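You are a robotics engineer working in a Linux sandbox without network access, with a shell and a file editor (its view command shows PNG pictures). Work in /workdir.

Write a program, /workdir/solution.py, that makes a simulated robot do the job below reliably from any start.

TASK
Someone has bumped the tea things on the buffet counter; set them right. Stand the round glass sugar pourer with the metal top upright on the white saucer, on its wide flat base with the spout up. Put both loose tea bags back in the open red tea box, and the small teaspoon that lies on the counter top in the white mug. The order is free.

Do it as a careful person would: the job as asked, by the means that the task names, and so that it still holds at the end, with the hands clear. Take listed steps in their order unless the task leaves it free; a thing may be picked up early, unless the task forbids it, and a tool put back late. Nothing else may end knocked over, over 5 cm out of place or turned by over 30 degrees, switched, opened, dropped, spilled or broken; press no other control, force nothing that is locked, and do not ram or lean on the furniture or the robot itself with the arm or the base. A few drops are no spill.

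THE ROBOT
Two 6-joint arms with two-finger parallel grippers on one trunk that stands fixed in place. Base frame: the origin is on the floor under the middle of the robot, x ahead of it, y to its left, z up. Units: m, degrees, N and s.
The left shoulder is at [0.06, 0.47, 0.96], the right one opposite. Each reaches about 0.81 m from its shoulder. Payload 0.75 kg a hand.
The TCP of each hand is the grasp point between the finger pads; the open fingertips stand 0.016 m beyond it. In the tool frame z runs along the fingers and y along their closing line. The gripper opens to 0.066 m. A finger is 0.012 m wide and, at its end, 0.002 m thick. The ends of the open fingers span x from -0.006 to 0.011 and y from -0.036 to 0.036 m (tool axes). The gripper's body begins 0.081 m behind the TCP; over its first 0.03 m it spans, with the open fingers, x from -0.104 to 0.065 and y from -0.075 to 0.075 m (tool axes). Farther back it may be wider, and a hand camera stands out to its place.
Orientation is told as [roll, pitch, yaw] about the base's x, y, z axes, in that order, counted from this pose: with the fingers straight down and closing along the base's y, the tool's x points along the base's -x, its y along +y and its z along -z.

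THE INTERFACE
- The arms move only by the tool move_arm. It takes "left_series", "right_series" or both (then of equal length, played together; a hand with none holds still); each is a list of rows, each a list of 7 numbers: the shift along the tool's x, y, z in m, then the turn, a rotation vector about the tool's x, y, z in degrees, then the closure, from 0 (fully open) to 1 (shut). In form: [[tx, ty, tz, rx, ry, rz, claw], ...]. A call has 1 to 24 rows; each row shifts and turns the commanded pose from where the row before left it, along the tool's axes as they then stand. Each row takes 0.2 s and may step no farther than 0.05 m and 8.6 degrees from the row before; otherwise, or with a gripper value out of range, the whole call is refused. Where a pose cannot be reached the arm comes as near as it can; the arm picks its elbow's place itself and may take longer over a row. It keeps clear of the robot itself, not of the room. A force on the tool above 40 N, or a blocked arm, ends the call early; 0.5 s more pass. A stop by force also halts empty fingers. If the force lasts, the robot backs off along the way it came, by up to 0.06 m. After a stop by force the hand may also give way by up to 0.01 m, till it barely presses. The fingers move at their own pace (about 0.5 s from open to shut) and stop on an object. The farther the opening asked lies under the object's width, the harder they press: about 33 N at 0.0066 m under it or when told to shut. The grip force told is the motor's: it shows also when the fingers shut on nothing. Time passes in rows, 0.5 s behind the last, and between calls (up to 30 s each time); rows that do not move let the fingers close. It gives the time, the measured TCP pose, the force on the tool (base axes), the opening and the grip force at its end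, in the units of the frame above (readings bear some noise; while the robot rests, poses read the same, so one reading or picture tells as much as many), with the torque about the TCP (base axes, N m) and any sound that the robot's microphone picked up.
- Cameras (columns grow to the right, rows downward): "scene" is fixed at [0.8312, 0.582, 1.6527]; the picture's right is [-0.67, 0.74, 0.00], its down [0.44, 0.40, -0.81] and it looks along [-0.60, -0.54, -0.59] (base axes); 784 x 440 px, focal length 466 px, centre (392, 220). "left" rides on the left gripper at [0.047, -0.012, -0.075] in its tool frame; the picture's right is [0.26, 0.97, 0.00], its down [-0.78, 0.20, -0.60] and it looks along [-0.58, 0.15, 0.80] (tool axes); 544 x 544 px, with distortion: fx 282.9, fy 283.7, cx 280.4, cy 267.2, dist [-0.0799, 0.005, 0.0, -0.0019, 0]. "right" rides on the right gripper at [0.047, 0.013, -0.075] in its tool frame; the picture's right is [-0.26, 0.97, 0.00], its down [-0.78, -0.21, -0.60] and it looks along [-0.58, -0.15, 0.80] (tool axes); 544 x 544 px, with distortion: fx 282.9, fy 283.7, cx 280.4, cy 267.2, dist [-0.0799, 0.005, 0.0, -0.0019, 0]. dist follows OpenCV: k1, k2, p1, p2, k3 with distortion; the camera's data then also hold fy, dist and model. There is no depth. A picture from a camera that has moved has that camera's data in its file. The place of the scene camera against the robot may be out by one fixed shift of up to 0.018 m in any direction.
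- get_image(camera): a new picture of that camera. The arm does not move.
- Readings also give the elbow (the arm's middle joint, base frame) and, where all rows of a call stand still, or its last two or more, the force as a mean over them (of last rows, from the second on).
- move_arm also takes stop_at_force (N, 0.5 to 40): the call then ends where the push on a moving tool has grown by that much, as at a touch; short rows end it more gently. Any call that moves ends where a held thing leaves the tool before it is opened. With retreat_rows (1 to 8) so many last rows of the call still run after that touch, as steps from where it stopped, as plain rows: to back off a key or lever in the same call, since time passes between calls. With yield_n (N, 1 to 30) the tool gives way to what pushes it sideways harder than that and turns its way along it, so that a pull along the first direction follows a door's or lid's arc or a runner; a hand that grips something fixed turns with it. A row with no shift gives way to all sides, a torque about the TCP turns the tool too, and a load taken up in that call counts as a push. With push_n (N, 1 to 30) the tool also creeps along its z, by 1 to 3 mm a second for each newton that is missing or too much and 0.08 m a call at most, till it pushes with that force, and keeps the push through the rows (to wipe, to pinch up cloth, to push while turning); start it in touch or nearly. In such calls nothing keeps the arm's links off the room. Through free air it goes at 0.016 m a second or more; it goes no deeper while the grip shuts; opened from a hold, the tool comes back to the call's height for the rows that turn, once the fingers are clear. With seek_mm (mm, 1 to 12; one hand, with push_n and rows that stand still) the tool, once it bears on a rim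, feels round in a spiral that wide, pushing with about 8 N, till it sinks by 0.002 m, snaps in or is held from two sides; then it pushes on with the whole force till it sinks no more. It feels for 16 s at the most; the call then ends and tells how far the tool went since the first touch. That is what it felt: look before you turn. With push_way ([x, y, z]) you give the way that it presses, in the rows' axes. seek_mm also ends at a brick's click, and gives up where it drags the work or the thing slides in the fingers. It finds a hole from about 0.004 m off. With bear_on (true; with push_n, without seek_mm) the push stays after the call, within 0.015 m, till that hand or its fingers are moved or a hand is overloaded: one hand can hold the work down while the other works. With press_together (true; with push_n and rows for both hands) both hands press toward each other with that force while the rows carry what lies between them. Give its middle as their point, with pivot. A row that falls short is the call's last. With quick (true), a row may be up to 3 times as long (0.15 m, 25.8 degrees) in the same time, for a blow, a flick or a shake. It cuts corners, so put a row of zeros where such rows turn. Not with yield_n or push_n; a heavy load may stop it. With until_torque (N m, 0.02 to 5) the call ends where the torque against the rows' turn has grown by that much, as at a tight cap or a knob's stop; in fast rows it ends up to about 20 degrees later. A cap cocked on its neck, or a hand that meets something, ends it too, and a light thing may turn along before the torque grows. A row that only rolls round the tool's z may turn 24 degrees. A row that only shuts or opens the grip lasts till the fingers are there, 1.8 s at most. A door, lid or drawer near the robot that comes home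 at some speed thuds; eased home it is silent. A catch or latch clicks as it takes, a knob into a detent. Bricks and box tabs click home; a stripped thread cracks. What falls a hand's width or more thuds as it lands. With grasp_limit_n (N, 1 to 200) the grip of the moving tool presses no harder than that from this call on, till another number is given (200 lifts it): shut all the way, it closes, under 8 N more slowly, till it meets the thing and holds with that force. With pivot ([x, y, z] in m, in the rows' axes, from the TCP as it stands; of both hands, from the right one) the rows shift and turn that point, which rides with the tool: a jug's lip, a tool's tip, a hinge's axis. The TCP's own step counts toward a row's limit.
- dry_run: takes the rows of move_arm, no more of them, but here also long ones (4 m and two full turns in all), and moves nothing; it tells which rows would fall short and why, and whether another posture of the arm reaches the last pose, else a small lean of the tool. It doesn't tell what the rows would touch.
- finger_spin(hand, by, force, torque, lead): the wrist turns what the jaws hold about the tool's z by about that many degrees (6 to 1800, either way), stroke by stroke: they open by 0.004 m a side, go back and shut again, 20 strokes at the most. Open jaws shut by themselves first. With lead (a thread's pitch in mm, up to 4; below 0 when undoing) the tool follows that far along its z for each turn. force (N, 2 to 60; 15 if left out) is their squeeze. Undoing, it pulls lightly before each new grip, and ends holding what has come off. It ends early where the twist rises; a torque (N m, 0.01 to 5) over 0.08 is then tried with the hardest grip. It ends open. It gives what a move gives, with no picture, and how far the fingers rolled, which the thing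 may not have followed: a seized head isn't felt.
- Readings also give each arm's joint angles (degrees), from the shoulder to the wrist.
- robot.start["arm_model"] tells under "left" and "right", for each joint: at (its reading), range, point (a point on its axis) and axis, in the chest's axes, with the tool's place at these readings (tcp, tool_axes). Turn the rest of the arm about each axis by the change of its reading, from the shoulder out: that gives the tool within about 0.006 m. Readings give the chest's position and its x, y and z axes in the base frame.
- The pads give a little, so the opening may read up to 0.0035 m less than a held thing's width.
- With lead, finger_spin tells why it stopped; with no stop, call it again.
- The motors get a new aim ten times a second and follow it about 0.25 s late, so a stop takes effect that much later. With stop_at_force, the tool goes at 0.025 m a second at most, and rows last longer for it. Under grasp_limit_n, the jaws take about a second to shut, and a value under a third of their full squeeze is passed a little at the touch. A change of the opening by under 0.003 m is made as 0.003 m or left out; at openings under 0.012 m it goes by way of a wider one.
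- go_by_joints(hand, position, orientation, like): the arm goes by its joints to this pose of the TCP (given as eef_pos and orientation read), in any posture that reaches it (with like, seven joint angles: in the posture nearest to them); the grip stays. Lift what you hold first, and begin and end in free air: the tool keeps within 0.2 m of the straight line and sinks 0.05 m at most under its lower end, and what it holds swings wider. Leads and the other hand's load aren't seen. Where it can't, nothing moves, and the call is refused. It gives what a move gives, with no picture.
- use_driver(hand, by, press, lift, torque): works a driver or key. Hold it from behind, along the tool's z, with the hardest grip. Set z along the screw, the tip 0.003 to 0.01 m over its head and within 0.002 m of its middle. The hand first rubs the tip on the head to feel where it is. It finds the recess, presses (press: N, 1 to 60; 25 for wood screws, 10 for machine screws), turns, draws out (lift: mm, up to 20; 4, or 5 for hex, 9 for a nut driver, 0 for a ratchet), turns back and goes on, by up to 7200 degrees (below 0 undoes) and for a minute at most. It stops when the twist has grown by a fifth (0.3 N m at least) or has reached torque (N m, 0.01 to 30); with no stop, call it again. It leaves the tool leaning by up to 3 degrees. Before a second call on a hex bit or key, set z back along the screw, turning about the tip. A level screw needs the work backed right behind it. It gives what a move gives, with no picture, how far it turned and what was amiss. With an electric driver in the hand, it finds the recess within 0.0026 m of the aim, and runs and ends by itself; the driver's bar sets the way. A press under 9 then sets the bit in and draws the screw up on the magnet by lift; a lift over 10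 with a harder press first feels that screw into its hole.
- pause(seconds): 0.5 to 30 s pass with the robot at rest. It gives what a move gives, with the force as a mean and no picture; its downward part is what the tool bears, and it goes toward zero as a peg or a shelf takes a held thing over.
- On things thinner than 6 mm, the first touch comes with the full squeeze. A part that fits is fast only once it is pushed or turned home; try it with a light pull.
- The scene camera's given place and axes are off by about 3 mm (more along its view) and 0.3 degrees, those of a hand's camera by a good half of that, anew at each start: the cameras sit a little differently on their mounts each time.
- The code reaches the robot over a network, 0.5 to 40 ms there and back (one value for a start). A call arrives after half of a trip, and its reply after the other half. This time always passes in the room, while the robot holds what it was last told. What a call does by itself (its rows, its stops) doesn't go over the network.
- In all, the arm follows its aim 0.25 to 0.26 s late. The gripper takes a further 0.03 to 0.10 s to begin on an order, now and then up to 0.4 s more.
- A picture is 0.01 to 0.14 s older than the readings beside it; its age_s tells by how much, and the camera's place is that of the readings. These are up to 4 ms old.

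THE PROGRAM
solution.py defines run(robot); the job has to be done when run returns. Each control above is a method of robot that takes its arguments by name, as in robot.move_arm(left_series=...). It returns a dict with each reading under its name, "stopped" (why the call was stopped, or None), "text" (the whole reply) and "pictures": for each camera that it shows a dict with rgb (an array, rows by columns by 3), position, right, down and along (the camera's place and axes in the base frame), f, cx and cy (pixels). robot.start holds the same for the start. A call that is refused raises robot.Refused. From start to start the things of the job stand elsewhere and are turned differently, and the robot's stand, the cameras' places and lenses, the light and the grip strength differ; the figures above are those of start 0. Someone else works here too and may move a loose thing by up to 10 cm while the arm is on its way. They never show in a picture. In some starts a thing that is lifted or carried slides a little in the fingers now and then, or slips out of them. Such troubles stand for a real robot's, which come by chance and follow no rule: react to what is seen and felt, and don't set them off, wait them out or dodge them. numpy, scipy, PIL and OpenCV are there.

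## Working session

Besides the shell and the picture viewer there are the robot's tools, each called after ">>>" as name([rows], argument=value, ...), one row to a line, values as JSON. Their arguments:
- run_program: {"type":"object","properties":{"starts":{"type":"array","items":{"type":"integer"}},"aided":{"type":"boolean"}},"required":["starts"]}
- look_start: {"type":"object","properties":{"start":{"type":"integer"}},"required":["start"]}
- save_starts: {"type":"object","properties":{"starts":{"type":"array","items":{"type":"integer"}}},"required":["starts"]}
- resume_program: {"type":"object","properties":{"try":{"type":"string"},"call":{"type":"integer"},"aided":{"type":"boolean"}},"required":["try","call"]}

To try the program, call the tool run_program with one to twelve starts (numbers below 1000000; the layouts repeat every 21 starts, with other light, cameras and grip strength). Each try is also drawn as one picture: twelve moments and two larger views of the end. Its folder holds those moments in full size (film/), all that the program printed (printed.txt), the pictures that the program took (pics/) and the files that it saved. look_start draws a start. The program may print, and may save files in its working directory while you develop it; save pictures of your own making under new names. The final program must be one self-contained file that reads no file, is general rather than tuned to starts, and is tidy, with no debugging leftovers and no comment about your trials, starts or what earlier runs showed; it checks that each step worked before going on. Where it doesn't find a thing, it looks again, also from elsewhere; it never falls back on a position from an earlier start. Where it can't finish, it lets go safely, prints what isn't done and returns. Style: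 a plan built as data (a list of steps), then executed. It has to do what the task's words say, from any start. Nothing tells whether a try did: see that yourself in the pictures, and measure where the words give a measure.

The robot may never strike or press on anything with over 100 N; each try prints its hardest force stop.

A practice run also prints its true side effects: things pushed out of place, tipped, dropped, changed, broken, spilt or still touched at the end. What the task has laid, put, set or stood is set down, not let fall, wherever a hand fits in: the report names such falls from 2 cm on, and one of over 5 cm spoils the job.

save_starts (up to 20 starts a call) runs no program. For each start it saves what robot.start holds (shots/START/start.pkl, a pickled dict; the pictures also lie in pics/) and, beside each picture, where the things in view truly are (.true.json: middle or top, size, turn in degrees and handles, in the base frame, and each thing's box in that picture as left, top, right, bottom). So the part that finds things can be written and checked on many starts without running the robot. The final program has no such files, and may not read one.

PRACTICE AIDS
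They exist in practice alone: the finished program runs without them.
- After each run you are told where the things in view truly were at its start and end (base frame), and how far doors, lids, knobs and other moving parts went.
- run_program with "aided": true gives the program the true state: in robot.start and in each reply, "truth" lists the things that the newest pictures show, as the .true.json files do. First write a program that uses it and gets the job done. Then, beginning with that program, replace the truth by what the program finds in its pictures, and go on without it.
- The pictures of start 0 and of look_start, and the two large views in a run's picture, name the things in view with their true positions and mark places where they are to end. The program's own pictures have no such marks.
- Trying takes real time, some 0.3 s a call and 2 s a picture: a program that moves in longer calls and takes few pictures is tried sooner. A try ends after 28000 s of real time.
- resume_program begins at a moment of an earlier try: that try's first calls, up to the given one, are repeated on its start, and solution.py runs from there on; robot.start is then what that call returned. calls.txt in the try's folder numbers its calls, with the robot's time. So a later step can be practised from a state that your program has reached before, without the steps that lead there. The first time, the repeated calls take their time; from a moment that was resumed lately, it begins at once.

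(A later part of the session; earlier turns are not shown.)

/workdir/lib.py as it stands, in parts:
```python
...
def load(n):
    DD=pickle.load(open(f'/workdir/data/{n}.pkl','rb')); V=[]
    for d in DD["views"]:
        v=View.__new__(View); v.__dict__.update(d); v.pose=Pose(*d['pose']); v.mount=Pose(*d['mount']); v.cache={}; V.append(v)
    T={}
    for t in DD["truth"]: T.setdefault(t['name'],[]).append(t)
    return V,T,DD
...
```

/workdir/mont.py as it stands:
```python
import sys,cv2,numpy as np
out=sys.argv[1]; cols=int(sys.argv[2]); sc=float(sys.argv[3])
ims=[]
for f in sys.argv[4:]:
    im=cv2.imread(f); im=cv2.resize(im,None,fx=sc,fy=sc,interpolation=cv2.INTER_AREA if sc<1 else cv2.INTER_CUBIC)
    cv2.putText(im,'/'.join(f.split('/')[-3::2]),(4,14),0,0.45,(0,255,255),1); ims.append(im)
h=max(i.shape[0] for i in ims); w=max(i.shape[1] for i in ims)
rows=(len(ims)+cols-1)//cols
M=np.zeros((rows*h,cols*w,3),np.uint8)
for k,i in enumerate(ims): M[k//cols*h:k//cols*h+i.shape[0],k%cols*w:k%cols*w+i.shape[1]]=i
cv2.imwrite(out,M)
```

```bash
cd /workdir && cat src/40_shapes.py src/45_find.py src/50_room.py
```

```text
# ---------------------------------------------------------------- shapes of the things

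COUNTER = 0.9
LEVEL = Pose(np.zeros(3), np.eye(3))
SAUCER_RADIUS, SAUCER_WELL = 0.075, 0.009
MUG_HEIGHT, MUG_FLOOR = 0.095, 0.007
BOX_HEIGHT, BOX_FILL = 0.078, 0.03
POURER_END = 0.0675
MUG_EAR = np.array([[0.044, 0, 0.075], [0.056, 0, 0.077], [0.066, 0, 0.07], [0.071, 0, 0.056]])
SPOON_BACK = np.array([[-0.07, 0, 0.0015], [-0.03, 0, 0.005], [0.024, 0, 0.012]])


class Edge(NamedTuple):
    """A line on a thing with more of a tone on its left (sign 1), on its right (-1) or on either side (0)."""
    line: np.ndarray
    tone: tuple
    sign: int
    weight: float = 1.0


def ring(radius, z, count=32):
    angles = np.linspace(0, 2 * np.pi, count + 1)
    return np.c_[radius * np.cos(angles), radius * np.sin(angles), np.full(count + 1, z)]


def rectangle(half_x, half_y, z):
    return np.array([[half_x * i, half_y * j, z] for i, j in ((1, 1), (-1, 1), (-1, -1), (1, -1), (1, 1))])


def elements(line, spacing):
    """Middles and steps of short equal pieces of a line."""
    length = np.r_[0, np.cumsum(np.linalg.norm(np.diff(line, axis=0), axis=1))]
    marks = np.linspace(0, length[-1], max(1, round(length[-1] / spacing)) + 1)
    ends = np.array([np.interp(marks, length, axis) for axis in line.T]).T
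    return (ends[1:] + ends[:-1]) / 2, np.diff(ends, axis=0)


def skin(*lines):
    """Points that cover the surface between each line and the next."""
    hoops = [a + (b - a) * share for a, b in zip(lines, lines[1:])
             for share in np.linspace(0, 1, 2 + int(np.linalg.norm(b - a, axis=1).max() / 0.002))]
    return np.concatenate([elements(hoop, 0.002)[0] for hoop in hoops])


def silhouette(eye, *lines):
    """The outline, counter-clockwise, of the convex hull of some lines as seen from a place."""
    corners = np.concatenate(lines)
    back = unit(eye - corners.mean(0))
    right = unit(np.cross(np.eye(3)[np.abs(back).argmin()], back))
    local = (corners - eye) @ np.array([right, np.cross(back, right), -back]).T
    hull = cv2.convexHull((local[:, :2] / local[:, 2:]).astype(np.float32), returnPoints=False).ravel()
    return corners[np.r_[hull, hull[0]]]


def saucer_edges(eye):
    rim = ring(0.0753, 0.0204)
    return [Edge(rim, PALE, 1), Edge(rim, BRIGHT, 1)]


def mug_edges(eye):
    rim = ring(0.04, MUG_HEIGHT)
    return [Edge(ring(0.036, MUG_HEIGHT), BRIGHT, -1, 2.0), Edge(rim, BRIGHT, 1),
            Edge(silhouette(eye, rim, ring(0.038, 0.003)), PALE, 1)]


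def ear_edges(eye):
    """The two sides of the top of the mug's handle."""
    side = 0.0065 * unit(np.cross(eye - MUG_EAR, np.gradient(MUG_EAR, axis=0)))
    return [Edge(line, *look) for line in (MUG_EAR - side, (MUG_EAR + side)[::-1])
            for look in ((PALE, 1), (BRIGHT, 1, 0.5), (BRIGHT, 0))]


def box_edges(eye):
    rim = rectangle(0.0635, 0.025, BOX_HEIGHT)
    outline = silhouette(eye, rim, rectangle(0.066, 0.0327, 0.035), rectangle(0.066, 0.0327, 0))
    walls = [outline[k:k + 2] for k in range(len(outline) - 1) if outline[k:k + 2, 2].min() < BOX_HEIGHT]
    return [Edge(rim, PALE, 1, 2.0), Edge(outline, BRIGHT, -1)] + [Edge(wall, PALE, -1) for wall in walls]


def bag_edges(eye):
    outer, inner = rectangle(0.028, 0.022, 0.0063), rectangle(0.0215, 0.0155, 0.008)
    return [Edge(outer, PALE, 1), Edge(outer, BRIGHT, 1), Edge(inner, PALE, -1), Edge(inner, BRIGHT, -1)]


def spoon_edges(eye):
    bowl = ring(1, 0.008, 16) * [0.024, 0.016, 1] + [0.0475, 0, 0]
    handle = np.array([[0.024, 0.002, 0.013], [-0.07, 0.005, 0.001], [-0.07, -0.005, 0.001], [0.024, -0.002, 0.013]])
    return [Edge(line, *look) for line in (bowl, handle) for look in ((BRIGHT, -1), (PALE, 1), (BRIGHT, 0))]


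def pourer_edges(eye):
    sugar = silhouette(eye, ring(0.0293, -0.0615), ring(0.0265, 0.021))
    cap = silhouette(eye, ring(0.026, 0.049), ring(0.026, 0.061), ring(0.012, POURER_END))
    return [Edge(sugar, PALE, 1), Edge(sugar, BRIGHT, 1), Edge(cap, BRIGHT, 0, 0.5), Edge(cap, PALE, 0, 0.5)]


class Shape(NamedTuple):
    """How a thing looks and rests."""
    edges: callable
    parts: tuple        # surface points of its nearly convex parts
    rest: Pose          # its pose when it rests at the origin
    symmetry: int       # the turn after which it looks the same; 0 if round
    level: float        # the height of its clearest edges
    grain: float        # the size of its details
    enough: float       # the least match that counts as seeing it


SAUCER = Shape(saucer_edges, (skin(ring(0, SAUCER_WELL), ring(0.034, SAUCER_WELL), ring(SAUCER_RADIUS, 0.02)),),
               LEVEL, 0, 0.02, 0.004, 0.3)
MUG = Shape(mug_edges, (skin(ring(0.036, MUG_HEIGHT), ring(0.04, MUG_HEIGHT), ring(0.039, 0)),
                        skin(*(np.r_[MUG_EAR * 1.08, [[0.04, 0, 0.02]]] + [0, y, 0] for y in (-0.007, 0.007)))),
            LEVEL, 0, MUG_HEIGHT, 0.003, 0.24)
BOX = Shape(box_edges, (skin(rectangle(0.0635, 0.025, BOX_HEIGHT), rectangle(0.069, 0.033, BOX_HEIGHT),
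                             rectangle(0.069, 0.033, 0)),),
            LEVEL, 180, BOX_HEIGHT, 0.004, 0.22)
BAG = Shape(bag_edges, (skin(rectangle(0.006, 0, 0.01), rectangle(0.028, 0.022, 0.008), rectangle(0.028, 0.022, 0)),),
            LEVEL, 180, 0.008, 0.002, 0.3)
SPOON = Shape(spoon_edges, (skin(SPOON_BACK + [0, 0.004, 0], SPOON_BACK - [0, 0.004, 0]),
                            skin(*(ring(size, z) * [0.0225, 0.0145, 1] + [0.0475, 0, 0]
                                   for size, z in ((0, 0), (1, 0.012))))),
              LEVEL, 360, 0.007, 0.003, 0.15)
POURER = Shape(pourer_edges, (skin(ring(0, -POURER_END), ring(0.034, -POURER_END), ring(0.029, 0.02), ring(0.026, 0.05),
                                   ring(0.026, 0.061), ring(0, 0.07)),),
               Pose(UP * 0.031, rot_y(93)), 360, 0.035, 0.005, 0.24)
UPRIGHT_POURER = POURER._replace(rest=LEVEL.moved(UP * POURER_END), symmetry=0, level=0.125)
# ---------------------------------------------------------------- finding things

class Find(NamedTuple):
    score: float
    pose: Pose


def match(shape, pose, views, changes, grain):
    """How well the pictures show a thing at a pose, for each of some small changes (shift, turn) of it."""
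    turns = Rotation.from_rotvec(changes[:, 3:]).as_matrix()
    total, weight, expected = np.zeros(len(changes)), 0.0, 1e-9
    for view in views:
        distance = np.linalg.norm(view.pose.p - pose.p)
        nearness = min(0.3 / distance, 2.0) ** 2
        edges = shape.edges(pose.local(view.pose.p))
        pieces = [elements(edge.line, 0.007) for edge in edges]
        owner = np.repeat(np.arange(len(edges)), [len(middles) for middles, _ in pieces])
        middles, runs = (np.concatenate(part) @ pose.R.T for part in zip(*pieces))
        shares = np.array([edge.weight for edge in edges])[owner] * np.linalg.norm(runs, axis=1)
        expected = shares.sum()
        pixels = view.project(pose.p + middles)
        seen = view.sees(pixels)
        if seen.sum() < 8:
            continue
        along = unit(view.project(pose.p + middles + 0.1 * runs) - pixels)
        spots = view.project(pose.p + changes[:, None, :3] + middles @ turns.transpose(0, 2, 1))
        for k, edge in enumerate(edges):
            mine = seen & (owner == k)
            if not mine.any():
                continue
            rise = sample(view.edges(edge.tone, grain * view.focal[0] / distance), spots[:, mine])
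            across = rise[..., 0] * along[mine, 1] - rise[..., 1] * along[mine, 0]
            fit = edge.sign * across if edge.sign else np.abs(across) - np.abs((rise * along[mine]).sum(-1))
            total += nearness * (fit @ shares[mine])
        weight += nearness * shares[seen].sum()
    return total / (weight + 0.25 * expected)


def refine(shape, pose, views, spread, fineness=0.001, rounds=6):
    """The best fit near a pose; spread is how far to search in x, y, z (m) and about them (degrees)."""
    random = np.random.default_rng(0)
    spread = np.r_[spread[:3], np.radians(spread[3:])]
    for k, grain in enumerate(np.geomspace(max(shape.grain, fineness), fineness, rounds)):
        changes = np.r_[np.zeros((1, 6)), random.normal(size=(90, 6)) * spread * 0.62 ** k]
        change = changes[np.argsort(-match(shape, pose, views, changes, grain))[:4]].mean(0)
        pose = Pose(pose.p + change[:3], turn(change[3:]) @ pose.R)
    return Find(match(shape, pose, views, np.zeros((1, 6)), 0.0015)[0], pose)


def proposals(shape, views, low, high, count, floor=COUNTER):
    """Likely resting poses of a thing in a rectangle, from the edges that the views agree on at its level."""
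    cell, border = shape.grain * 0.7, 0.09
    xs, ys = (np.arange(a - border, b + border, cell) for a, b in zip(low, high))
    plane = np.stack(np.broadcast_arrays(xs, ys[:, None], floor + shape.level), -1)
    fields, weight = {BRIGHT: 0, PALE: 0}, 0.3
    for view in views:
        pixels = view.project(plane)
        rays = view.pose.p - plane
        distance = np.linalg.norm(rays, axis=-1)
        seen = view.sees(pixels)
        share = np.float32(seen * np.minimum(0.3 / distance, 1.5) * np.clip(rays[..., 2] / distance, 0, 1) ** 2)
        weight = weight + share
        for tone in fields:
            top = sample(cv2.GaussianBlur(view.tone(tone), (0, 0), 1.0), pixels)
            fields[tone] = fields[tone] + steps(top, seen, shape.grain / cell) * share[..., None]
    rests = [Pose(np.zeros(3), rot_z(yaw)) @ shape.rest for yaw in np.arange(0, max(shape.symmetry, 1), 7.5)]
    half, scores = round(border / cell), []
    for rest in rests:
        stencils = {tone: np.zeros((2 * half + 1, 2 * half + 1, 2), np.float32) for tone in fields}
        for edge in shape.edges(rest.local(10 * UP)):
            middles, runs = elements(rest.apply(edge.line), cell)
            column, row = (np.round(middles[:, :2] / cell).astype(int) + half).T
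            np.add.at(stencils[edge.tone], (row, column), edge.sign * edge.weight * np.c_[-runs[:, 1], runs[:, 0]])
        scores.append(sum(cv2.filter2D(fields[tone][..., k] / weight, -1, stencils[tone][..., k])
                          for tone in fields for k in (0, 1))[half:-half, half:-half])
    scores = np.array(scores)
    peaks = np.argwhere(scores == ndimage.maximum_filter(scores, (9, 9, 9), mode="wrap"))
    peaks = peaks[np.argsort(-scores[tuple(peaks.T)])[:count]]
    return [rests[k].moved([xs[column + half], ys[row + half], floor]) for k, row, column in peaks]


def search(shape, views, low, high, count=6, floor=COUNTER):
    """Fits of a resting thing in a rectangle, the best first."""
    spread = [0.004, 0.004, 0, 0, 0, 5 if shape.symmetry else 0]
    finds = [refine(shape, pose, views, spread) for pose in proposals(shape, views, low, high, count, floor)]
    return sorted(finds, key=lambda find: -find.score)


def landmark(shape, pose, views):
    """The height of a thing's middle, and where each view that shows the thing well has that point."""
    middle = pose.p * [1, 1, 0] + UP * (pose.p[2] - shape.rest.p[2] + shape.level)
    spots = {}
    for view in views:
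        outline = pose.apply(np.concatenate([edge.line for edge in shape.edges(pose.local(view.pose.p))]))
        if view.sees(view.project(outline)).mean() > 0.8:
            find = refine(shape, pose, [view], [0.003, 0.003, 0, 0, 0, 0], rounds=8)
            if find.score > 0.2:
                local = view.pose.local(middle + find.pose.p - pose.p)
                spots[view] = local[:2] / local[2]
    return middle[2], spots


def with_ear(mug, views):
    """The mug's pose, turned so that its handle lies where the views show it."""
    ear = MUG._replace(edges=ear_edges)
    poses = [Pose(mug.p, rot_z(yaw)) for yaw in range(0, 360, 4)]
    return max(poses, key=lambda pose: match(ear, pose, views, np.zeros((1, 6)), 0.002)[0])
# ---------------------------------------------------------------- free space

CELL = 0.003
AREA_LOW, AREA_HIGH = np.array([0.12, -0.57]), np.array([0.81, 0.57])
CLUTTER_TOP = 1.03
SHELF_FRONT, SHELF_BOTTOM = 0.42, 1.18      # behind the counter's edge; above the floor
GROUND = np.stack(np.meshgrid(*map(np.arange, AREA_LOW, AREA_HIGH, [CELL] * 2), [COUNTER], indexing="ij"), -1)[:, :, 0]


class Thing:
    def __init__(self, name, shape, pose=None):
        self.name, self.shape, self.pose = name, shape, pose

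    def parts(self):
        return [self.pose.apply(part) for part in self.shape.parts]

    def outline(self, count=24):
        """Points on its edges as they are seen from above."""
        points = np.concatenate([elements(edge.line, 0.004)[0] for edge in self.shape.edges(self.pose.local(self.pose.p + UP))])
        return self.pose.apply(points[::max(1, len(points) // count)])

    def heights(self):
        """The thing's top over each cell of the ground; zero beside it."""
        points = np.concatenate(self.parts())
        cells = np.clip(np.round((points[:, :2] - AREA_LOW) / CELL).astype(int), 0, np.array(GROUND.shape[:2]) - 1)
        heights = np.zeros(GROUND.shape[:2])
        np.maximum.at(heights, tuple(cells.T), points[:, 2])
        return heights


def counter_corner(views, things):
    """Frame at the counter's near right corner, x into it and y along its front, from the edges in the views."""
    field = 0
    for view in views:
        pixels = view.project(GROUND)
        field = field + steps(sample(view.tone(BRIGHT), pixels), view.sees(pixels), 1.2)[..., ::-1]

    def strongest(direction, cells):
        """Strength and offset of the clearest line across a direction that has the things on its bright side."""
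        offsets = GROUND @ direction
        cells = cells & (offsets < min(thing.pose.p @ direction for thing in things) + 0.01)
        sums = np.bincount(np.round((offsets[cells] + 2) / CELL).astype(int), field[cells] @ direction[:2], 1)
        sums = ndimage.gaussian_filter1d(sums, 1)
        return sums.max(), sums.argmax() * CELL - 2

    (_, front), yaw = max((strongest(rot_z(yaw)[:, 0], GROUND[..., 0] > 0.2), yaw) for yaw in np.arange(-30, 30, 0.5))
    axes = rot_z(yaw)
    _, end = strongest(axes[:, 1], GROUND @ axes[:, 0] > front)
    return Pose(axes @ [front, end, COUNTER], axes)


def counter_masks(views, between):
    """For each view, where it shows the colour of the bare counter, as learnt at some points on it."""
    colours, samples = {}, {}
    for view in views:
        tones = [view.tone(weights) for weights in ((1, 0, -1), (-0.5, 1, -0.5), BRIGHT)]
        colours[view] = cv2.GaussianBlur(np.dstack(tones), (0, 0), 1.2)
        pixels = view.project(between)
        samples[view] = sample(colours[view], pixels)[view.sees(pixels)]
    for view in views:
        usual = np.concatenate([samples[other][::30] for other in views if other.side == view.side])
        usual = np.median(np.r_[samples[view], usual], 0)
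        warmth, green, light = np.moveaxis(colours[view] - usual, -1, 0)
        scale = max(usual[0], 0.25)
        yield (abs(warmth / scale - 0.3) < 0.65) & (abs(green / scale + 0.08) < 0.2) & (abs(light + 0.25) < 0.85)


def clutter_heights(views, things, corner):
    """The top of all other things over each cell: the space through which hardly a view shows the counter."""
    inside = corner.local(GROUND)[..., :2].min(-1) > 0.004
    feet = np.any([thing.heights() > 0 for thing in things], 0)
    apart = ndimage.distance_transform_edt(~feet) * CELL
    top = corner.apply(np.mgrid[0.004:1:0.02, 0.004:1.6:0.02, :1].reshape(3, -1).T)
    labels = []
    for view, bare in zip(views, counter_masks(views, GROUND[inside & (apart > 0.01) & (apart < 0.05)])):
        flat, tall = (view.covered([part for thing in things if (thing.shape.level > 0.03) == high
                                    for part in thing.parts()], 3) for high in (False, True))
        known = view.free & ~tall & view.covered([top], 0)
        labels.append(np.dstack([known, known & (bare | flat)]).astype(np.float32))
    levels = np.arange(0.002, CLUTTER_TOP - COUNTER, 0.006)
    votes = np.array([sum(sample(label, view.project(GROUND + UP * z)) for view, label in zip(views, labels))
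                      for z in levels])
    solid = (votes[..., 1] < 0.25 * votes[..., 0]) & inside & (apart > 0.008)
    standing = ndimage.binary_opening(solid[0], iterations=3)
    solid &= ndimage.distance_transform_edt(~standing) * CELL < 0.1
    lumps = ndimage.label(solid)[0]
    solid &= np.isin(lumps, lumps[0][standing])
    heights = COUNTER + (solid * (levels[:, None, None] + 0.003)).max(0)
    overhang = solid.any(0) & (ndimage.distance_transform_edt(~standing) * CELL > 0.025)
    return np.where(overhang, CLUTTER_TOP, heights)


class Space:
    """Distances to what stands on the counter, taken as solid from its top down, and to the shelf above."""

    def __init__(self, heights, corner):
        self.corner = corner
        levels = COUNTER + CELL * np.arange(64)
        over = levels - np.where(heights > COUNTER, heights, 0)[..., None]
        self.distances = np.minimum(ndimage.distance_transform_edt(over > 0) * CELL, np.maximum(over, -0.004))

    def gaps(self, points):
        cells = (points - np.r_[AREA_LOW, COUNTER]) / CELL
        gaps = ndimage.map_coordinates(self.distances, np.moveaxis(cells, -1, 0), order=1, mode="nearest")
        depth = (points - self.corner.p) @ self.corner.R[:, 0]
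        return np.minimum(gaps, np.maximum(SHELF_FRONT - depth, SHELF_BOTTOM - points[..., 2]))
```

```bash
cd /workdir && cat src/55_plan.py src/60_job.py; cat rec.py build.sh mock.py
```

```text
# ---------------------------------------------------------------- planning

def block(low, high, spacing=0.018):
    """Points on the faces of a box."""
    axes = [np.linspace(a, b, 1 + math.ceil((b - a) / spacing)) for a, b in zip(low, high)]
    points = np.stack(np.meshgrid(*axes), -1).reshape(-1, 3)
    return points[((points == low) | (points == high)).any(1)]


PALM = np.concatenate([block((-0.026, -0.076, -0.105), (0.026, 0.076, -0.074)),        # rail
                       block((0.04, -0.027, -0.099), (0.067, 0.027, -0.07)),           # camera
                       block((-0.127, -0.026, -0.155), (-0.055, 0.026, -0.098), 0.025),  # bracket
                       *(ring(0.04, z, 8) for z in (-0.125, -0.155, -0.185, -0.215, -0.24))])
FINGER_EDGES = np.concatenate([FINGER_PARTS[0][:4] + (FINGER_PARTS[0][4:] - FINGER_PARTS[0][:4]) * share
                               for share in np.linspace(0, 1, 9)])
PAD = np.array([0.002, 0.0, FINGERTIP])


def fingers(opening):
    """Points on both fingers, for one opening or an array of them."""
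    finger = FINGER_EDGES + np.multiply.outer(opening, [0, 0.5, 0])[..., None, :]
    return np.concatenate([finger, finger * [1, -1, 1]], -2)


def hand_gaps(space, tools, opening, load=None):
    """How far the points of the hand, and of a load given in its axes, are from touching anything."""
    palm = tools.apply(PALM)
    gaps = [np.minimum(space.gaps(palm), palm[..., 2] - COUNTER) - 0.004, space.gaps(tools.apply(fingers(opening)))]
    return np.concatenate(gaps + ([] if load is None else [space.gaps(tools.apply(load))]), -1)


def crowding(gaps):
    """A cost that is about 15 at a touch and fades within 15 mm."""
    nearness = np.exp(-np.maximum(gaps, -0.005) / 0.005)
    return 12 * nearness.max(-1) + 0.8 * np.maximum(nearness - 0.5, 0).sum(-1)


def strain(arm, q):
    """A cost for joints near their limits and for a stretched elbow; 40 or more beyond the limits."""
    beyond = arm.beyond_limits(q)
    return (np.where(beyond > 0, 40 + 3 * beyond, (np.maximum(beyond + 10, 0) / 5) ** 2)
            + (np.clip(55 - q[..., 2], 0, 35) / 25) ** 2 + (np.clip(30 - q[..., 4], 0, 20) / 20) ** 2)


def cheapest(cost, bounds, start=None, rounds=45):
    """The least value of a cost function of arrays within bounds, and where it is."""
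    result = optimize.differential_evolution(cost, bounds, x0=start, maxiter=rounds, popsize=12, tol=0.003, seed=0,
                                             recombination=0.85, polish=False, vectorized=True, updating="deferred")
    return result.fun, result.x


def way_in(tools):
    """The upward direction that lies square to the fingers' closing line."""
    across = tools.R[..., 1]
    return unit(UP - across * across[..., 2:])


def route(arm, space, goal, load=None):
    """Paths of joints to a goal: the shoulder lifts the hand as far as it takes to pass over everything."""
    best = None
    for first, last in itertools.product((0, 3, 7, 13, 22, 34), repeat=2):
        stops = [arm.joints, arm.joints - [0, first, 0, 0, 0, 0], goal - [0, last, 0, 0, 0, 0], goal]
        gaps = hand_gaps(space, arm.chain.pose(np.linspace(stops[1], stops[2], 25)), arm.opening, load)
        cost = crowding(gaps - 0.014).max() + (first + last) / 15
        if best is None or cost < best[0]:
            best = cost, gaps.min(), stops
    _, gap, stops = best
    note('  route gap',gap,'lift',(stops[0]-stops[1])[1],(stops[3]-stops[2])[1])  #dbg
    if gap < 0:
        raise Trouble(f"the {arm.side} arm has no clear way")
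    return [np.linspace(a, b, 13)[1:] for a, b in zip(stops, stops[1:]) if a is not b and np.any(a != b)]


def viewpoint(arm, space, points, near, load=None, freedom=(35, 35, 25)):
    """Joints for a clear look at some points, with the hand near a pose; freedom is how far it may turn."""
    eye = arm.eye(() if load is None else [load])

    def poses(x, y, z, yaw, tilt, cant):
        return Pose(near.p + np.stack([x, y, z], -1), rot_z(yaw) @ near.R @ rot_y(tilt) @ rot_x(cant))

    def cost(numbers):
        tools = poses(*numbers)
        rays = (tools @ arm.mount).p[:, None] - points
        hidden = np.any([space.gaps(points + unit(rays) * reach) < 0 for reach in (0.02, 0.04, 0.07, 0.1)], 0)
        seen = eye.sees(eye.project(tools.local(points))) & ~hidden
        ray = rays.mean(1)
        return (12 * (1 - seen.mean(1)) + (np.linalg.norm(ray, axis=1) / 0.16) ** 2 + 6 * (1 - unit(ray)[:, 2])
                + ((numbers.T / [0.1, 0.1, 0.2, 40, 40, 40]) ** 2).sum(1) + strain(arm, arm.chain.solve(tools))
                + crowding(hand_gaps(space, tools, arm.opening, load) - 0.012))

    bounds = [(-0.13, 0.13), (-0.13, 0.13), (0, 0.16)] + [(-angle, angle) for angle in freedom]
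    value, numbers = cheapest(cost, bounds, rounds=30)
    note('  viewpoint',value,numbers)  #dbg
    if value > 40:
        raise Trouble(f"the {arm.side} arm has no place to look from")
    return arm.chain.solve(poses(*numbers))


class Transfer:
    """Taking a thing to a target. Subclasses turn a few numbers into the hand's poses for gripping and letting go."""
    spin, hover, press, sink, freedom = 0, 0.035, 0.0, 0.0, (35, 35, 25)

    def __init__(self, thing, target):
        self.thing, self.target = thing, target

    def flat_grips(self, along, tilt, cant, opening, flip):
        """Hand poses with the fingertips on the counter, on both sides of a flat thing."""
        heading = self.thing.pose.R @ rot_z(self.spin)
        axes = heading @ rot_x(cant) @ rot_y(tilt) @ DOWNWARD @ rot_z(flip)
        tools = Pose(self.thing.pose.p + np.multiply.outer(along, heading[:, 0]) - axes @ PAD, axes)
        lowest = tools.apply(fingers(opening))[..., 2].min(-1)
        return tools.moved(np.multiply.outer(self.thing.pose.p[2] - lowest, UP))

    def lowered(self, places, axes, floor):
        """Poses of the thing over places of the target, with its lowest point at given heights."""
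        lowest = Pose(np.zeros(places.shape), axes).apply(self.outline)[..., 2].min(-1)
        return Pose(self.target.pose.apply(places) + np.multiply.outer(floor - lowest, UP), axes)

    def lift(self, arm, way):
        arm.follow(arm.line(arm.tool.moved(0.04 * way)), speed=0.3, still=2)

    def goal(self):
        return None

    def grip_cost(self, arm, space, x):
        tools, opening, cost = self.grips(*x)
        q = arm.chain.solve(tools)
        above = tools.moved(0.04 * way_in(tools))
        gaps = np.minimum(hand_gaps(space, tools, opening), hand_gaps(space, above, opening))
        return cost + crowding(gaps) + (strain(arm, q) + strain(arm, arm.chain.solve(above))) / 2

    def release_cost(self, arm, space, hold, y):
        tools, hold, cost = self.releases(hold, *y)
        above = tools.moved(self.entry * UP)
        gaps = hand_gaps(space, tools, self.width + self.let_go, hold.apply(self.outline) if self.inside else None)
        return cost + crowding(gaps) + (strain(arm, arm.chain.solve(tools)) + strain(arm, arm.chain.solve(above))) / 2

    def plan_release(self, arm, space, hold):
        """The cost and the hand's pose of the best way to let go, with the thing held at a pose in the tool's axes."""
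        def total(y):
            travel = np.abs(arm.chain.solve(self.releases(hold, *y)[0]) - arm.joints).max(-1)
            return self.release_cost(arm, space, hold, y) + travel / 150

        return min((cheapest(total, bounds) for bounds in self.release_bounds), key=lambda plan: plan[0])

    def plan(self, arm, space):
        """The cost of the best way for an arm to do it, and the numbers of its grip."""
        count = len(self.grip_bounds)

        def total(numbers, flip):
            x, y = (*numbers[:count], flip), numbers[count:]
            grips = self.grips(*x)[0]
            hold = grips.inverse() @ self.thing.pose
            travel = np.abs(arm.chain.solve(self.releases(hold, *y)[0]) - arm.chain.solve(grips)).max(-1)
            return self.grip_cost(arm, space, x) + self.release_cost(arm, space, hold, y) + travel / 150

        plans = []
        for flip in (0, 180):
            _, x = cheapest(lambda x: self.grip_cost(arm, space, (*x, flip)), self.grip_bounds)
            hold = self.grips(*x, flip)[0].inverse() @ self.thing.pose
            for bounds in self.release_bounds:
                _, y = cheapest(functools.partial(self.release_cost, arm, space, hold), bounds, rounds=15)
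                cost, numbers = cheapest(functools.partial(total, flip=flip), self.grip_bounds + bounds, np.r_[x, y])
                plans.append((cost, (*numbers[:count], flip), numbers[count:]))
        return min(plans, key=lambda plan: plan[0])


class BagToBox(Transfer):
    width, force, let_go, entry, inside = 0.044, 5, 0.008, 0.06, True
    outline = np.concatenate([elements(rectangle(0.028, 0.022, z), 0.008)[0] for z in (0.001, 0.009)])
    grip_bounds = [(-0.02, 0.02), (-50, 50), (-4, 4), (0.056, FULL_OPENING)]
    release_bounds = [[(-0.03, 0.03), (-0.012, 0.012), (0.004, 0.025), yaw, tilt, (-45, 45)]
                      for yaw in ((-140, -40), (40, 140)) for tilt in ((-85, -40), (40, 85))]

    def grips(self, along, tilt, cant, opening, flip):
        cost = (along / 0.025) ** 2 + (tilt / 50) ** 2 + (cant / 4) ** 2 + (FULL_OPENING - opening) / 0.01
        return self.flat_grips(along, tilt, cant, opening, flip), opening, cost

    def releases(self, hold, x, y, drop, yaw, tilt, cant):
        axes = self.target.pose.R @ rot_z(yaw) @ rot_x(cant) @ rot_y(tilt) @ rot_z(-self.spin)
        bags = self.lowered(np.stack([x, y, 0 * x], -1), axes, BOX_FILL + drop)
        return bags @ hold.inverse(), hold, (bags.p[..., 2] - COUNTER - BOX_FILL - 0.025) / 0.006


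class BagToBoxByItsEnds(BagToBox):
    width, spin = 0.056, 90
    grip_bounds = [(-0.014, 0.014), (-50, 50), (-4, 4), (FULL_OPENING, FULL_OPENING)]

    def grips(self, *numbers):
        tools, opening, cost = super().grips(*numbers)
        return tools, opening, cost + 4


class SpoonToMug(Transfer):
    width, force, let_go, entry, inside = 0.007, 30, 0.014, 0.1, True
    press = 0.003
    outline = np.r_[ring(1, 0.008, 10) * [0.0225, 0.0145, 1] + [0.0475, 0, 0], elements(SPOON_BACK, 0.008)[0]]
    grip_bounds = [(-0.056, 0.015), (-50, 50), (-14, 14), (0.016, 0.03)]
    release_bounds = [[(-0.025, 0.025), (-0.025, 0.025), (0.004, 0.035), (yaw - 80, yaw + 80), (-25, 25), (-25, 25)]
                      for yaw in (-120, 0, 120)]

    def grips(self, along, tilt, cant, opening, flip):
        cost = ((along + 0.04) / 0.04) ** 2 + (tilt / 50) ** 2 + (cant / 10) ** 2 + (0.03 - opening) / 0.01
        return self.flat_grips(along, tilt, cant, opening, flip), opening, cost

    def releases(self, hold, x, y, drop, yaw, tilt, cant):
        spoons = self.lowered(np.stack([x, y, 0 * x], -1), rot_z(yaw) @ rot_x(cant) @ rot_y(90 + tilt), MUG_FLOOR + drop)
        return spoons @ hold.inverse(), hold, drop / 0.005


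class PourerToSaucer(Transfer):
    """The pourer is held lightly by its neck, so that it swings upright under its own weight."""
    width, force, let_go, entry, inside = 0.054, 6, 0.012, 0.03, False
    hover, sink, freedom = 0.045, 0.003, (25, 25, 3)
    outline = np.concatenate([ring(radius, z, 12) for radius, z in ((0.034, -POURER_END), (0.032, -0.035), (0.03, 0))])
    grip_bounds = [(0.043, 0.056), (-60, 60), (-48, 48), (0.003, 0.013), (-90, 90)]
    release_bounds = [[(yaw - 80, yaw + 80), (-60, 60)] for yaw in (-120, 0, 120)]

    def grips(self, along, tilt, cant, depth, yaw, flip):
        pourer = self.thing.pose
        heading = rot_z(yaw) if pourer.R[2, 2] > 0.7 else rot_z(bearing(pourer.R[:, 2])) @ rot_x(cant)
        axes = heading @ rot_y(tilt) @ DOWNWARD @ rot_z(flip)
        tools = Pose(pourer.apply(np.multiply.outer(along, UP)), axes) @ LEVEL.moved(np.multiply.outer(depth, UP) - PAD)
        palm = pourer.local(tools.apply(PALM))
        beside = np.hypot(palm[..., 0], palm[..., 1]) - np.interp(palm[..., 2], (-POURER_END, 0.05), (0.034, 0.026))
        gaps = np.concatenate([np.maximum(beside, np.abs(palm[..., 2]) - POURER_END) - 0.002,
                               tools.apply(fingers(FULL_OPENING))[..., 2] - COUNTER + 0.008], -1)
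        return tools, FULL_OPENING, (crowding(gaps) + (tilt / 50) ** 2 + (cant / 20) ** 2
                                     + ((along - 0.047) / 0.008) ** 2 + ((0.013 - depth) / 0.006) ** 2)

    def releases(self, hold, yaw, tilt):
        """The fingers turn about the point where they cross the pourer's axis."""
        pourer = UPRIGHT_POURER.rest.moved(self.target.pose.p + UP * SAUCER_WELL)
        along = ((PAD - hold.p) * hold.R[..., 2]).sum(-1)
        pivot = hold.p + hold.R[..., 2] * along[..., None]
        tools = Pose(pourer.apply(np.multiply.outer(along, UP)), rot_z(yaw) @ rot_y(tilt) @ DOWNWARD) @ LEVEL.moved(-pivot)
        return tools, tools.inverse() @ pourer, (tilt / 60) ** 2

    def lift(self, arm, way):
        pourer, start = self.thing.pose, arm.tool
        out = start.moved(0.012 * way)
        across = out.R[:, 1]
        level = turn(np.cross(across, unit(across * [1, 1, 0]))) @ out.R
        out = Pose(out.p, level)
        hanging = Pose(out.p + (pourer.p - start.p) * [1, 1, 0] + UP * (COUNTER + 0.145 - out.p[2]), level)
        arm.follow(arm.line(start.moved(0.012 * way)), arm.line(out, start.moved(0.012 * way)), arm.line(hanging, out), speed=0.25, still=4)

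    def goal(self):
        self.thing.shape = UPRIGHT_POURER
        return UPRIGHT_POURER.rest.moved(self.target.pose.p + UP * SAUCER_WELL)
# ---------------------------------------------------------------- the job

THINGS = (("saucer", SAUCER), ("mug", MUG), ("tea box", BOX), ("sugar pourer", POURER),
          ("first tea bag", BAG), ("second tea bag", BAG), ("teaspoon", SPOON))
# Places of the right hand for the survey, with its lean and roll; the left hand's are their mirror image.
SURVEY = (((0.42, -0.38, 1.15), 40, -150), ((0.50, -0.20, 1.15), 25, -150), ((0.38, -0.12, 1.15), 20, -70),
          ((0.32, -0.16, 1.15), 5, 30), ((0.25, -0.18, 1.16), 50, 130), ((0.40, 0.0, 1.18), 45, 150),
          ((0.50, -0.20, 1.15), 30, 150))
WORKSPACE = (0.2, -0.5), (0.78, 0.5)


class Step(NamedTuple):
    text: str
    thing: str
    target: str
    ways: tuple


PLAN = [
    Step("put the first tea bag in the tea box", "first tea bag", "tea box", (BagToBox, BagToBoxByItsEnds)),
    Step("put the second tea bag in the tea box", "second tea bag", "tea box", (BagToBox, BagToBoxByItsEnds)),
    Step("put the teaspoon in the mug", "teaspoon", "mug", (SpoonToMug,)),
    Step("stand the sugar pourer on the saucer", "sugar pourer", "saucer", (PourerToSaucer,)),
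]


class Job:
    def __init__(self, robot):
        self.arms = {side: Arm(robot, side) for side in ("left", "right")}
        self.calibration = Calibration({side: arm.chain for side, arm in self.arms.items()})
        self.things = {name: Thing(name, shape) for name, shape in THINGS}
        self.corner = self.clutter = None

    # ---- knowing where things are

    def look(self, arm):
        view = arm.look()
        view.pose = self.calibration.camera(view)[0]
        return view

    def placed(self, without=None):
        return [thing for thing in self.things.values() if thing.pose is not None and thing is not without]

    def heights(self, without=None):
        return np.max([self.clutter] + [thing.heights() for thing in self.placed(without)], 0)

    def space(self, without=None):
        return Space(self.heights(without), self.corner)

    def fits(self, thing, pose):
        """Whether a thing can be at a pose: on the counter, and not where something else is."""
        if any(np.linalg.norm(other.pose.p - pose.p) < 0.025 for other in self.placed(thing) if other.shape is thing.shape):
            return False
        if self.clutter is None:
            return True
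        covered = self.heights(thing)[Thing("", thing.shape, pose).heights() > 0] > COUNTER
        return covered.mean() < 0.4 and self.corner.local(pose.p)[:2].min() > 0

    def find(self, thing, views, reach=None):
        """Look for a thing in some views, within reach of its last place or anywhere; tells whether it is there."""
        shape = thing.shape
        low, high = WORKSPACE if reach is None else (thing.pose.p[:2] - reach, thing.pose.p[:2] + reach)
        finds = search(shape, views, low, high, 10 if shape is SPOON else 5)
        if thing.pose is not None:
            again = refine(shape, thing.pose, views, [0.004, 0.004, 0, 0, 0, 4 if shape.symmetry else 0], rounds=8)
            finds = sorted(finds + [again._replace(score=again.score * 1.15)], key=lambda find: -find.score)
        best = next((find for find in finds if find.score > shape.enough and self.fits(thing, find.pose)), None)
        note('  find',thing.name,np.array([f.score for f in finds[:4]]),None if best is None else (best.pose.p.round(4),int(bearing(best.pose.R[:,2 if shape is POURER else 0]))),None if best is None or thing.pose is None else np.array(best.pose.gap(thing.pose)))  #dbg
        if best is not None:
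            thing.pose = best.pose
        return best is not None

    def survey(self):
        """Look over the counter with both hands, calibrate the arms by the pictures and find everything."""
        views = []
        for arm, mirror in ((self.arms["left"], -1), (self.arms["right"], 1)):
            arm.synchronise()
            for (x, y, z), lean, roll in SURVEY:
                goal = arm.chain.solve(arm.leaning((x, y * mirror, z), lean, roll * mirror))
                arm.follow(np.linspace(arm.joints, goal, 11)[1:], still=3)
                views.append(self.look(arm))
                self.calibration.add(views[-1])
            arm.follow(np.linspace(arm.joints, arm.home, 11)[1:])
        large = [thing for thing in self.things.values() if thing.shape is not SPOON]
        self.calibration.solve()
        for reach in (None, 0.01):
            found = [thing for thing in large if self.find(thing, views, reach if thing.pose is not None else None)]
            marks = [landmark(thing.shape, thing.pose, views) for thing in found]
            self.calibration.landmarks = [mark for mark in marks if len(mark[1]) > 1]
            self.calibration.solve()
        for side, arm in self.arms.items():
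            arm.offsets = self.calibration.joint_offsets(side)
            note(side,arm.offsets,self.calibration.errors[side][6:9]*1000)  #dbg
        for thing in large:
            self.find(thing, views, 0.01 if thing.pose is not None else None)
        mug = self.things["mug"]
        mug.pose = with_ear(mug.pose, views)
        self.corner = counter_corner(views, self.placed())
        self.clutter = clutter_heights(views, self.placed(), self.corner)
        self.find(self.things["teaspoon"], views)

    def inspect(self, arm, space, thing, near, load=None, **freedom):
        """Have a fresh look at a thing; returns the view."""
        arm.follow(*route(arm, space, viewpoint(arm, space, thing.outline(), near, load, **freedom), load), still=3,
                   speed=1 if load is None else 0.6)
        view = self.look(arm)
        if load is not None:
            view.free = arm.eye([load]).free
        if not self.find(thing, [view], 0.12):
            raise Trouble(f"the {thing.name} is not where it was")
        return view

    # ---- one step

    def choose(self, step, space):
        thing, target = self.things[step.thing], self.things[step.target]
        arms = sorted(self.arms.values(), key=lambda arm: sum(np.linalg.norm(t.pose.p - arm.chain.shoulder) for t in (thing, target)))
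        best = None
        for arm, way in itertools.product(arms, step.ways):
            transfer = way(thing, target)
            cost, grip, release = transfer.plan(arm, space)
            note(' plan',arm.side,way.__name__,cost,np.array(grip),release)  #dbg
            if best is None or cost < best[0]:
                best = cost, arm, transfer, grip
            if best[0] < 6:
                break
        return best

    def take(self, arm, space, transfer, grip):
        thing = transfer.thing
        grasp, opening, _ = transfer.grips(*grip)
        way = way_in(grasp)
        arm.claw = 1 - opening / FULL_OPENING
        arm.opening = opening
        before = thing.pose
        views = [self.inspect(arm, space, thing, grasp.moved(0.06 * way))]
        if thing.pose.gap(before)[0] > 0.012:
            raise Trouble(f"the {thing.name} has moved")
        above = transfer.grips(*grip)[0].moved(transfer.hover * way)
        arm.follow(*route(arm, space, arm.chain.solve(above)), speed=0.7, still=2)
        arm.settle(above, 0.003)
        views.append(self.look(arm))
        self.find(thing, views[-1:], 0.01)
        grasp = transfer.grips(*grip)[0]
        near = grasp.moved(0.012 * way)
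        arm.follow(arm.line(near), speed=0.25, still=2)
        note('  near',(arm.tool.p-near.p)*1000)  #dbg
        arm.settle(near)
        note('  near',(arm.tool.p-near.p)*1000,arm.trim)  #dbg
        goal = grasp.moved(-transfer.press * way)
        arm.follow(arm.line(goal), speed=0.12, still=2)
        note('  down',(arm.tool.p-grasp.p)*1000,arm.tool.gap(grasp)[1],arm.force)  #dbg
        self.look(arm)  #dbg
        arm.set_opening(0, grasp_limit_n=transfer.force)
        note('  shut',arm.opening,arm.reply[arm.side+'_finger_force'],(arm.tool.p-grasp.p)*1000)  #dbg
        if abs(arm.opening - transfer.width) > 0.005:
            raise Trouble(f"the fingers missed the {thing.name}")
        hold = arm.tool.inverse() @ thing.pose
        transfer.lift(arm, way)
        note('  lifted',arm.opening,arm.force)  #dbg
        self.look(arm)  #dbg
        return hold

    def set_down(self, arm, space, transfer, hold):
        cost, numbers = transfer.plan_release(arm, space, hold)
        note('  release',cost,numbers)  #dbg
        release, held, _ = transfer.releases(hold, *numbers)
        load = held.apply(transfer.outline)
        self.inspect(arm, space, transfer.target, release.moved(transfer.entry * UP), load, freedom=transfer.freedom)
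        release = transfer.releases(hold, *numbers)[0]
        above = release.moved(transfer.entry * UP)
        arm.follow(*route(arm, space, arm.chain.solve(above), load), speed=0.5, still=2)
        note('  above',(arm.tool.p-above.p)*1000,arm.opening)  #dbg
        arm.settle(above, 0.002)
        note('  above',(arm.tool.p-above.p)*1000,arm.trim)  #dbg
        self.look(arm)  #dbg
        arm.follow(arm.line(release.moved(-transfer.sink * UP)), speed=0.2, still=2)
        note('  set',(arm.tool.p-release.p)*1000,arm.opening,arm.force)  #dbg
        self.look(arm)  #dbg
        arm.set_opening(transfer.width + transfer.let_go, still=5)
        self.look(arm)  #dbg
        arm.follow(arm.line(release.moved(0.05 * UP)), speed=0.3, still=2)
        self.look(arm)  #dbg

    def perform(self, step):
        space = self.space(self.things[step.thing])
        cost, arm, transfer, grip = self.choose(step, space)
        for other in self.arms.values():
            if other is not arm:
                self.park(other)
        hold = self.take(arm, space, transfer, grip)
        self.set_down(arm, space, transfer, hold)
        transfer.thing.pose = transfer.goal()
        space = self.space()
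        arm.claw, arm.opening = 0, FULL_OPENING  #dbg
        arm.follow(*route(arm, space, viewpoint(arm, space, transfer.target.outline(), arm.tool)), still=3)  #dbg
        self.look(arm)  #dbg

    def park(self, arm):
        if np.abs(arm.reading - arm.home).max() > 10:
            arm.follow(*route(arm, self.space(), arm.home + arm.offsets))


def run(robot):
    job = Job(robot)
    job.survey()
    for step in PLAN:
        note(step.text,len(robot.log))  #dbg
        try:
            job.perform(step)
        except Trouble as trouble:
            print(f"{step.text}: {trouble}")
            note('TROUBLE',trouble,len(robot.log))  #dbg
            return
    for arm in job.arms.values():
        job.park(arm)


# ---- development recorder
import pickle as _pickle, time as _time
NOTE=[]
def note(*a): NOTE.append(' '.join(str(np.round(x,4)) if isinstance(x,(np.ndarray,float)) else str(x) for x in a))
class Rec:
    def __init__(s,robot): s._r=robot; s.start=robot.start; s.Refused=robot.Refused; s.log=[('start',{},robot.start)]
    def __getattr__(s,n):
        def f(**k):
            r=getattr(s._r,n)(**k); s.log.append((n,k,r))
            if r.get('stopped'): note('  STOPPED call',len(s.log)-1,r['stopped'])
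            extra=[l for l in r['text'].split('\n') if l and not l.startswith(('time','left_','right_','chest','taken','left joints','right joints'))]
            if extra: note('  TEXT',len(s.log)-1,extra)
            return r
        return f
_run=run
def run(robot):
    global REC
    np.set_printoptions(precision=4,suppress=True,linewidth=200)
    REC=R=Rec(robot)
    try: _run(R)
    finally:
        _pickle.dump(R.log,open('log.pkl','wb')); open('notes.txt','w').write('\n'.join(NOTE)+'\n')
#!/bin/bash
# build.sh [exp.py] : dev build with recorder
cd /workdir; (for f in src/*.py $1; do cat $f; echo; echo; done; cat rec.py) > solution.py
"""mock.py RUN [upto]: replays a recorded run through solution.py (first `upto` calls), then goes on kinematically."""
import sys,pickle,copy,os,runpy,numpy as np
from scipy.spatial.transform import Rotation
class Stop(BaseException): pass
class Mock:
    class Refused(Exception): pass
    def __init__(s,S,log,upto,kinematic=True):
        s.S=S; s.log=log; s.start=log[0][2]; s.i=0; s.upto=min(upto,len(log)-1); s.last=s.start; s.kinematic=kinematic; s.cmd={}
        s.ch={h:S['Chain']([0.06,y,0.96]) for h,y in (('left',.47),('right',-.47))}
    def pose(s,h,r=None):
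        r=r or s.last; return s.S['Pose'](np.array(r[h+'_eef_pos']),Rotation.from_euler('xyz',r[h+'_orientation'],degrees=True).as_matrix()@s.S['DOWNWARD'])
    def put(s,h,P):
        r=dict(s.last); q=s.ch[h].solve(P); r['stopped']=None; r['text']=''; s.cmd[h]=P
        if q[2]<0: print('MOCK unreachable'); return r
        A=s.S['Arm'].__new__(s.S['Arm']); A.chain=s.ch[h]; m,w=A.dead_band(q); sg=np.array([1,1,1,1,1,1] if s.start['arm_model'][h]['axis'][0][2]>0 else [-1,1,1,-1,1,-1]); q=np.clip(np.delete(r[h+'_joint angles'],2)*sg,q+m-w,q+m+w); P=s.ch[h].pose(q)
        r[h+'_eef_pos']=P.p; r[h+'_orientation']=Rotation.from_matrix(P.R@s.S['DOWNWARD']).as_euler('xyz',degrees=True); r[h+'_joint angles']=list(np.insert(q*sg,2,0)); s.last=r; return r
    def __getattr__(s,n):
        def f(**k):
            if s.i<s.upto and s.log[s.i+1][0]==n:
                s.i+=1; r=s.log[s.i][2]
                if 'left_eef_pos' in r: s.last=r
                return r
            if s.upto: print('MOCK replay ends at',s.i,n); s.upto=0
            if not s.kinematic: raise Stop()
            if n=='get_image':
                h=k['camera']; p=dict(s.start['pictures'][h])
                if h!='scene':
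                    V=s.S['View'](p).pose; V=s.pose(h)@s.pose(h,s.start).inverse()@V
                    p.update(position=V.p,right=V.R[:,0],down=V.R[:,1],along=V.R[:,2])
                return dict(pictures={h:p},text='',truth=s.start.get('truth'))
            if n=='go_by_joints': return s.put(k['hand'],s.S['Pose'](np.array(k['position']),Rotation.from_euler('xyz',k['orientation'],degrees=True).as_matrix()@s.S['DOWNWARD']))
            r=s.last
            for h in('left','right'):
                if h+'_series' in k:
                    P=s.cmd.get(h) or s.pose(h); assert 0<len(k[h+'_series'])<=24
                    for w in k[h+'_series']:
                        assert np.linalg.norm(w[:3])<=.05 and np.linalg.norm(w[3:6])<=8.6 and 0<=w[6]<=1,w
                        P=P@s.S['Pose'](np.array(w[:3]),s.S['turn'](np.radians(w[3:6]))); r=s.put(h,P)
                    r[h+'_gripper_width']=0.066*(1-w[6])
            return r
        return f
def replay(run,upto=10**6,kinematic=True,file='/workdir/solution.py'):
    S=runpy.run_path(file); S=S['run'].__globals__
    log=pickle.load(open(f'/workdir/runs/{run}/log.pkl','rb')); os.makedirs('/tmp/mock',exist_ok=True); os.chdir('/tmp/mock')
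    try: S['run'](Mock(S,log,upto,kinematic))
    except Stop: pass
    finally: os.chdir('/workdir')
    return S
if __name__=='__main__':
    try: replay(sys.argv[1],int(sys.argv[2]) if len(sys.argv)>2 else 10**6,len(sys.argv)<4)
    finally: print(open('/tmp/mock/notes.txt').read()[-3000:])
```

```bash
cd /workdir && ls runs/014_start28/pics | tail -5; tail -6 runs/014_start28/calls.txt | cut -c1-300; tail -4 runs/014_start31/calls.txt | cut -c1-300; python - <<'E'
import pickle
for r in ('014_start28','014_start31'):
    L=pickle.load(open(f'runs/{r}/log.pkl','rb'))
    print(L[-1][1]); print(L[-1][2]['text'][:900])
E
a=$(ls runs/014_start28/pics/*.png | tail -2); b=$(ls runs/014_start31/pics/*.png | tail -2); python mont.py pics/m.png 2 1 $a $b
```

```text
049_left.png
051_left.json
051_left.png
056_left.json
056_left.png
39 112.3 s get_image
40 114.2 s move_arm
41 115.1 s move_arm
42 116.9 s move_arm
43 116.9 s get_image
44 122.9 s move_arm
43 119.8 s move_arm
44 121.6 s move_arm
45 121.6 s get_image
46 127.5 s move_arm
{'left_series': [[0.0, 0.0, 0.0, 0.0, 0.0, 0.0, 1.0], [0.0, 0.0, 0.0, 0.0, 0.0, 0.0, 1.0], [0.0, 0.0, 0.0, 0.0, 0.0, 0.0, 1.0]], 'grasp_limit_n': 5}
time: 122.9
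left_eef_pos: [0.3015, 0.296, 0.9211]
left_orientation: [2.7, 28.9, -112.3]
left_contact_force: [2.4, -4.3, 11.1]
left_mean force: [3.32, -4.35, 11.13]
left_ft_torque: [-0.34, -0.23, -0.07]
left_gripper_width: 0.0532
left_finger_force: 5.4
left_joint angles: [52.9, 2.5, 0.0, 120.1, -27.5, 72.7, -48.2]
left_elbow: [0.104, 0.4118, 1.2568]
right_eef_pos: [0.2983, -0.471, 1.1554]
right_orientation: [-0.2, 0.6, 0.0]
right_contact_force: [9.5, 1.4, 7.2]
right_mean force: [9.71, 1.55, 7.59]
right_ft_torque: [0.02, -0.07, -0.03]
right_gripper_width: 0.066
right_finger_force: 0.1
right_joint angles: [-0.1, -19.6, 0.0, 91.6, -0.2, 108.7, -0.2]
right_elbow: [0.015, -0.47, 1.2632]
left joints allow a turn about the tool's z of: [120.0, -220.0]
chest position: [-0.0003, -0.0, 0.96]
chest axes: [[1.0, 0.0, 0.0001], [0.0, 1.0, 0.0001], [-0.0001, -0.0001, 1.0]]
{'left_series': [[0.0, 0.0, 0.0, 0.0, 0.0, 0.0, 1.0], [0.0, 0.0, 0.0, 0.0, 0.0, 0.0, 1.0], [0.0, 0.0, 0.0, 0.0, 0.0, 0.0, 1.0]], 'grasp_limit_n': 5}
time: 127.5
left_eef_pos: [0.2879, 0.2099, 0.9162]
left_orientation: [-1.2, 32.7, 161.8]
left_contact_force: [-2.9, -3.0, 15.4]
left_mean force: [-3.0, -2.81, 16.28]
left_ft_torque: [0.79, -0.15, 0.53]
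left_gripper_width: 0.0614
left_finger_force: 3.9
left_joint angles: [61.7, -7.1, 0.0, 134.1, -41.1, 36.0, -106.0]
left_elbow: [0.0698, 0.4511, 1.265]
right_eef_pos: [0.3009, -0.4705, 1.1546]
right_orientation: [0.3, 0.7, 0.1]
right_contact_force: [11.1, 1.2, 6.5]
right_mean force: [10.84, 1.2, 6.64]
right_ft_torque: [-0.02, -0.4, -0.07]
right_gripper_width: 0.066
right_finger_force: 0.1
right_joint angles: [-0.3, -19.2, 0.0, 91.4, 0.3, 108.5, -0.4]
right_elbow: [0.0179, -0.4699, 1.263]
left joints allow a turn about the tool's z of: [70.0, -280.0]
chest position: [-0.0005, 0.0001, 0.9603]
chest axes: [[1.0, 0.0, 0.0003], [0.0, 1.0, 0.0], [-0.0003, 0.0, 1.0]]
```

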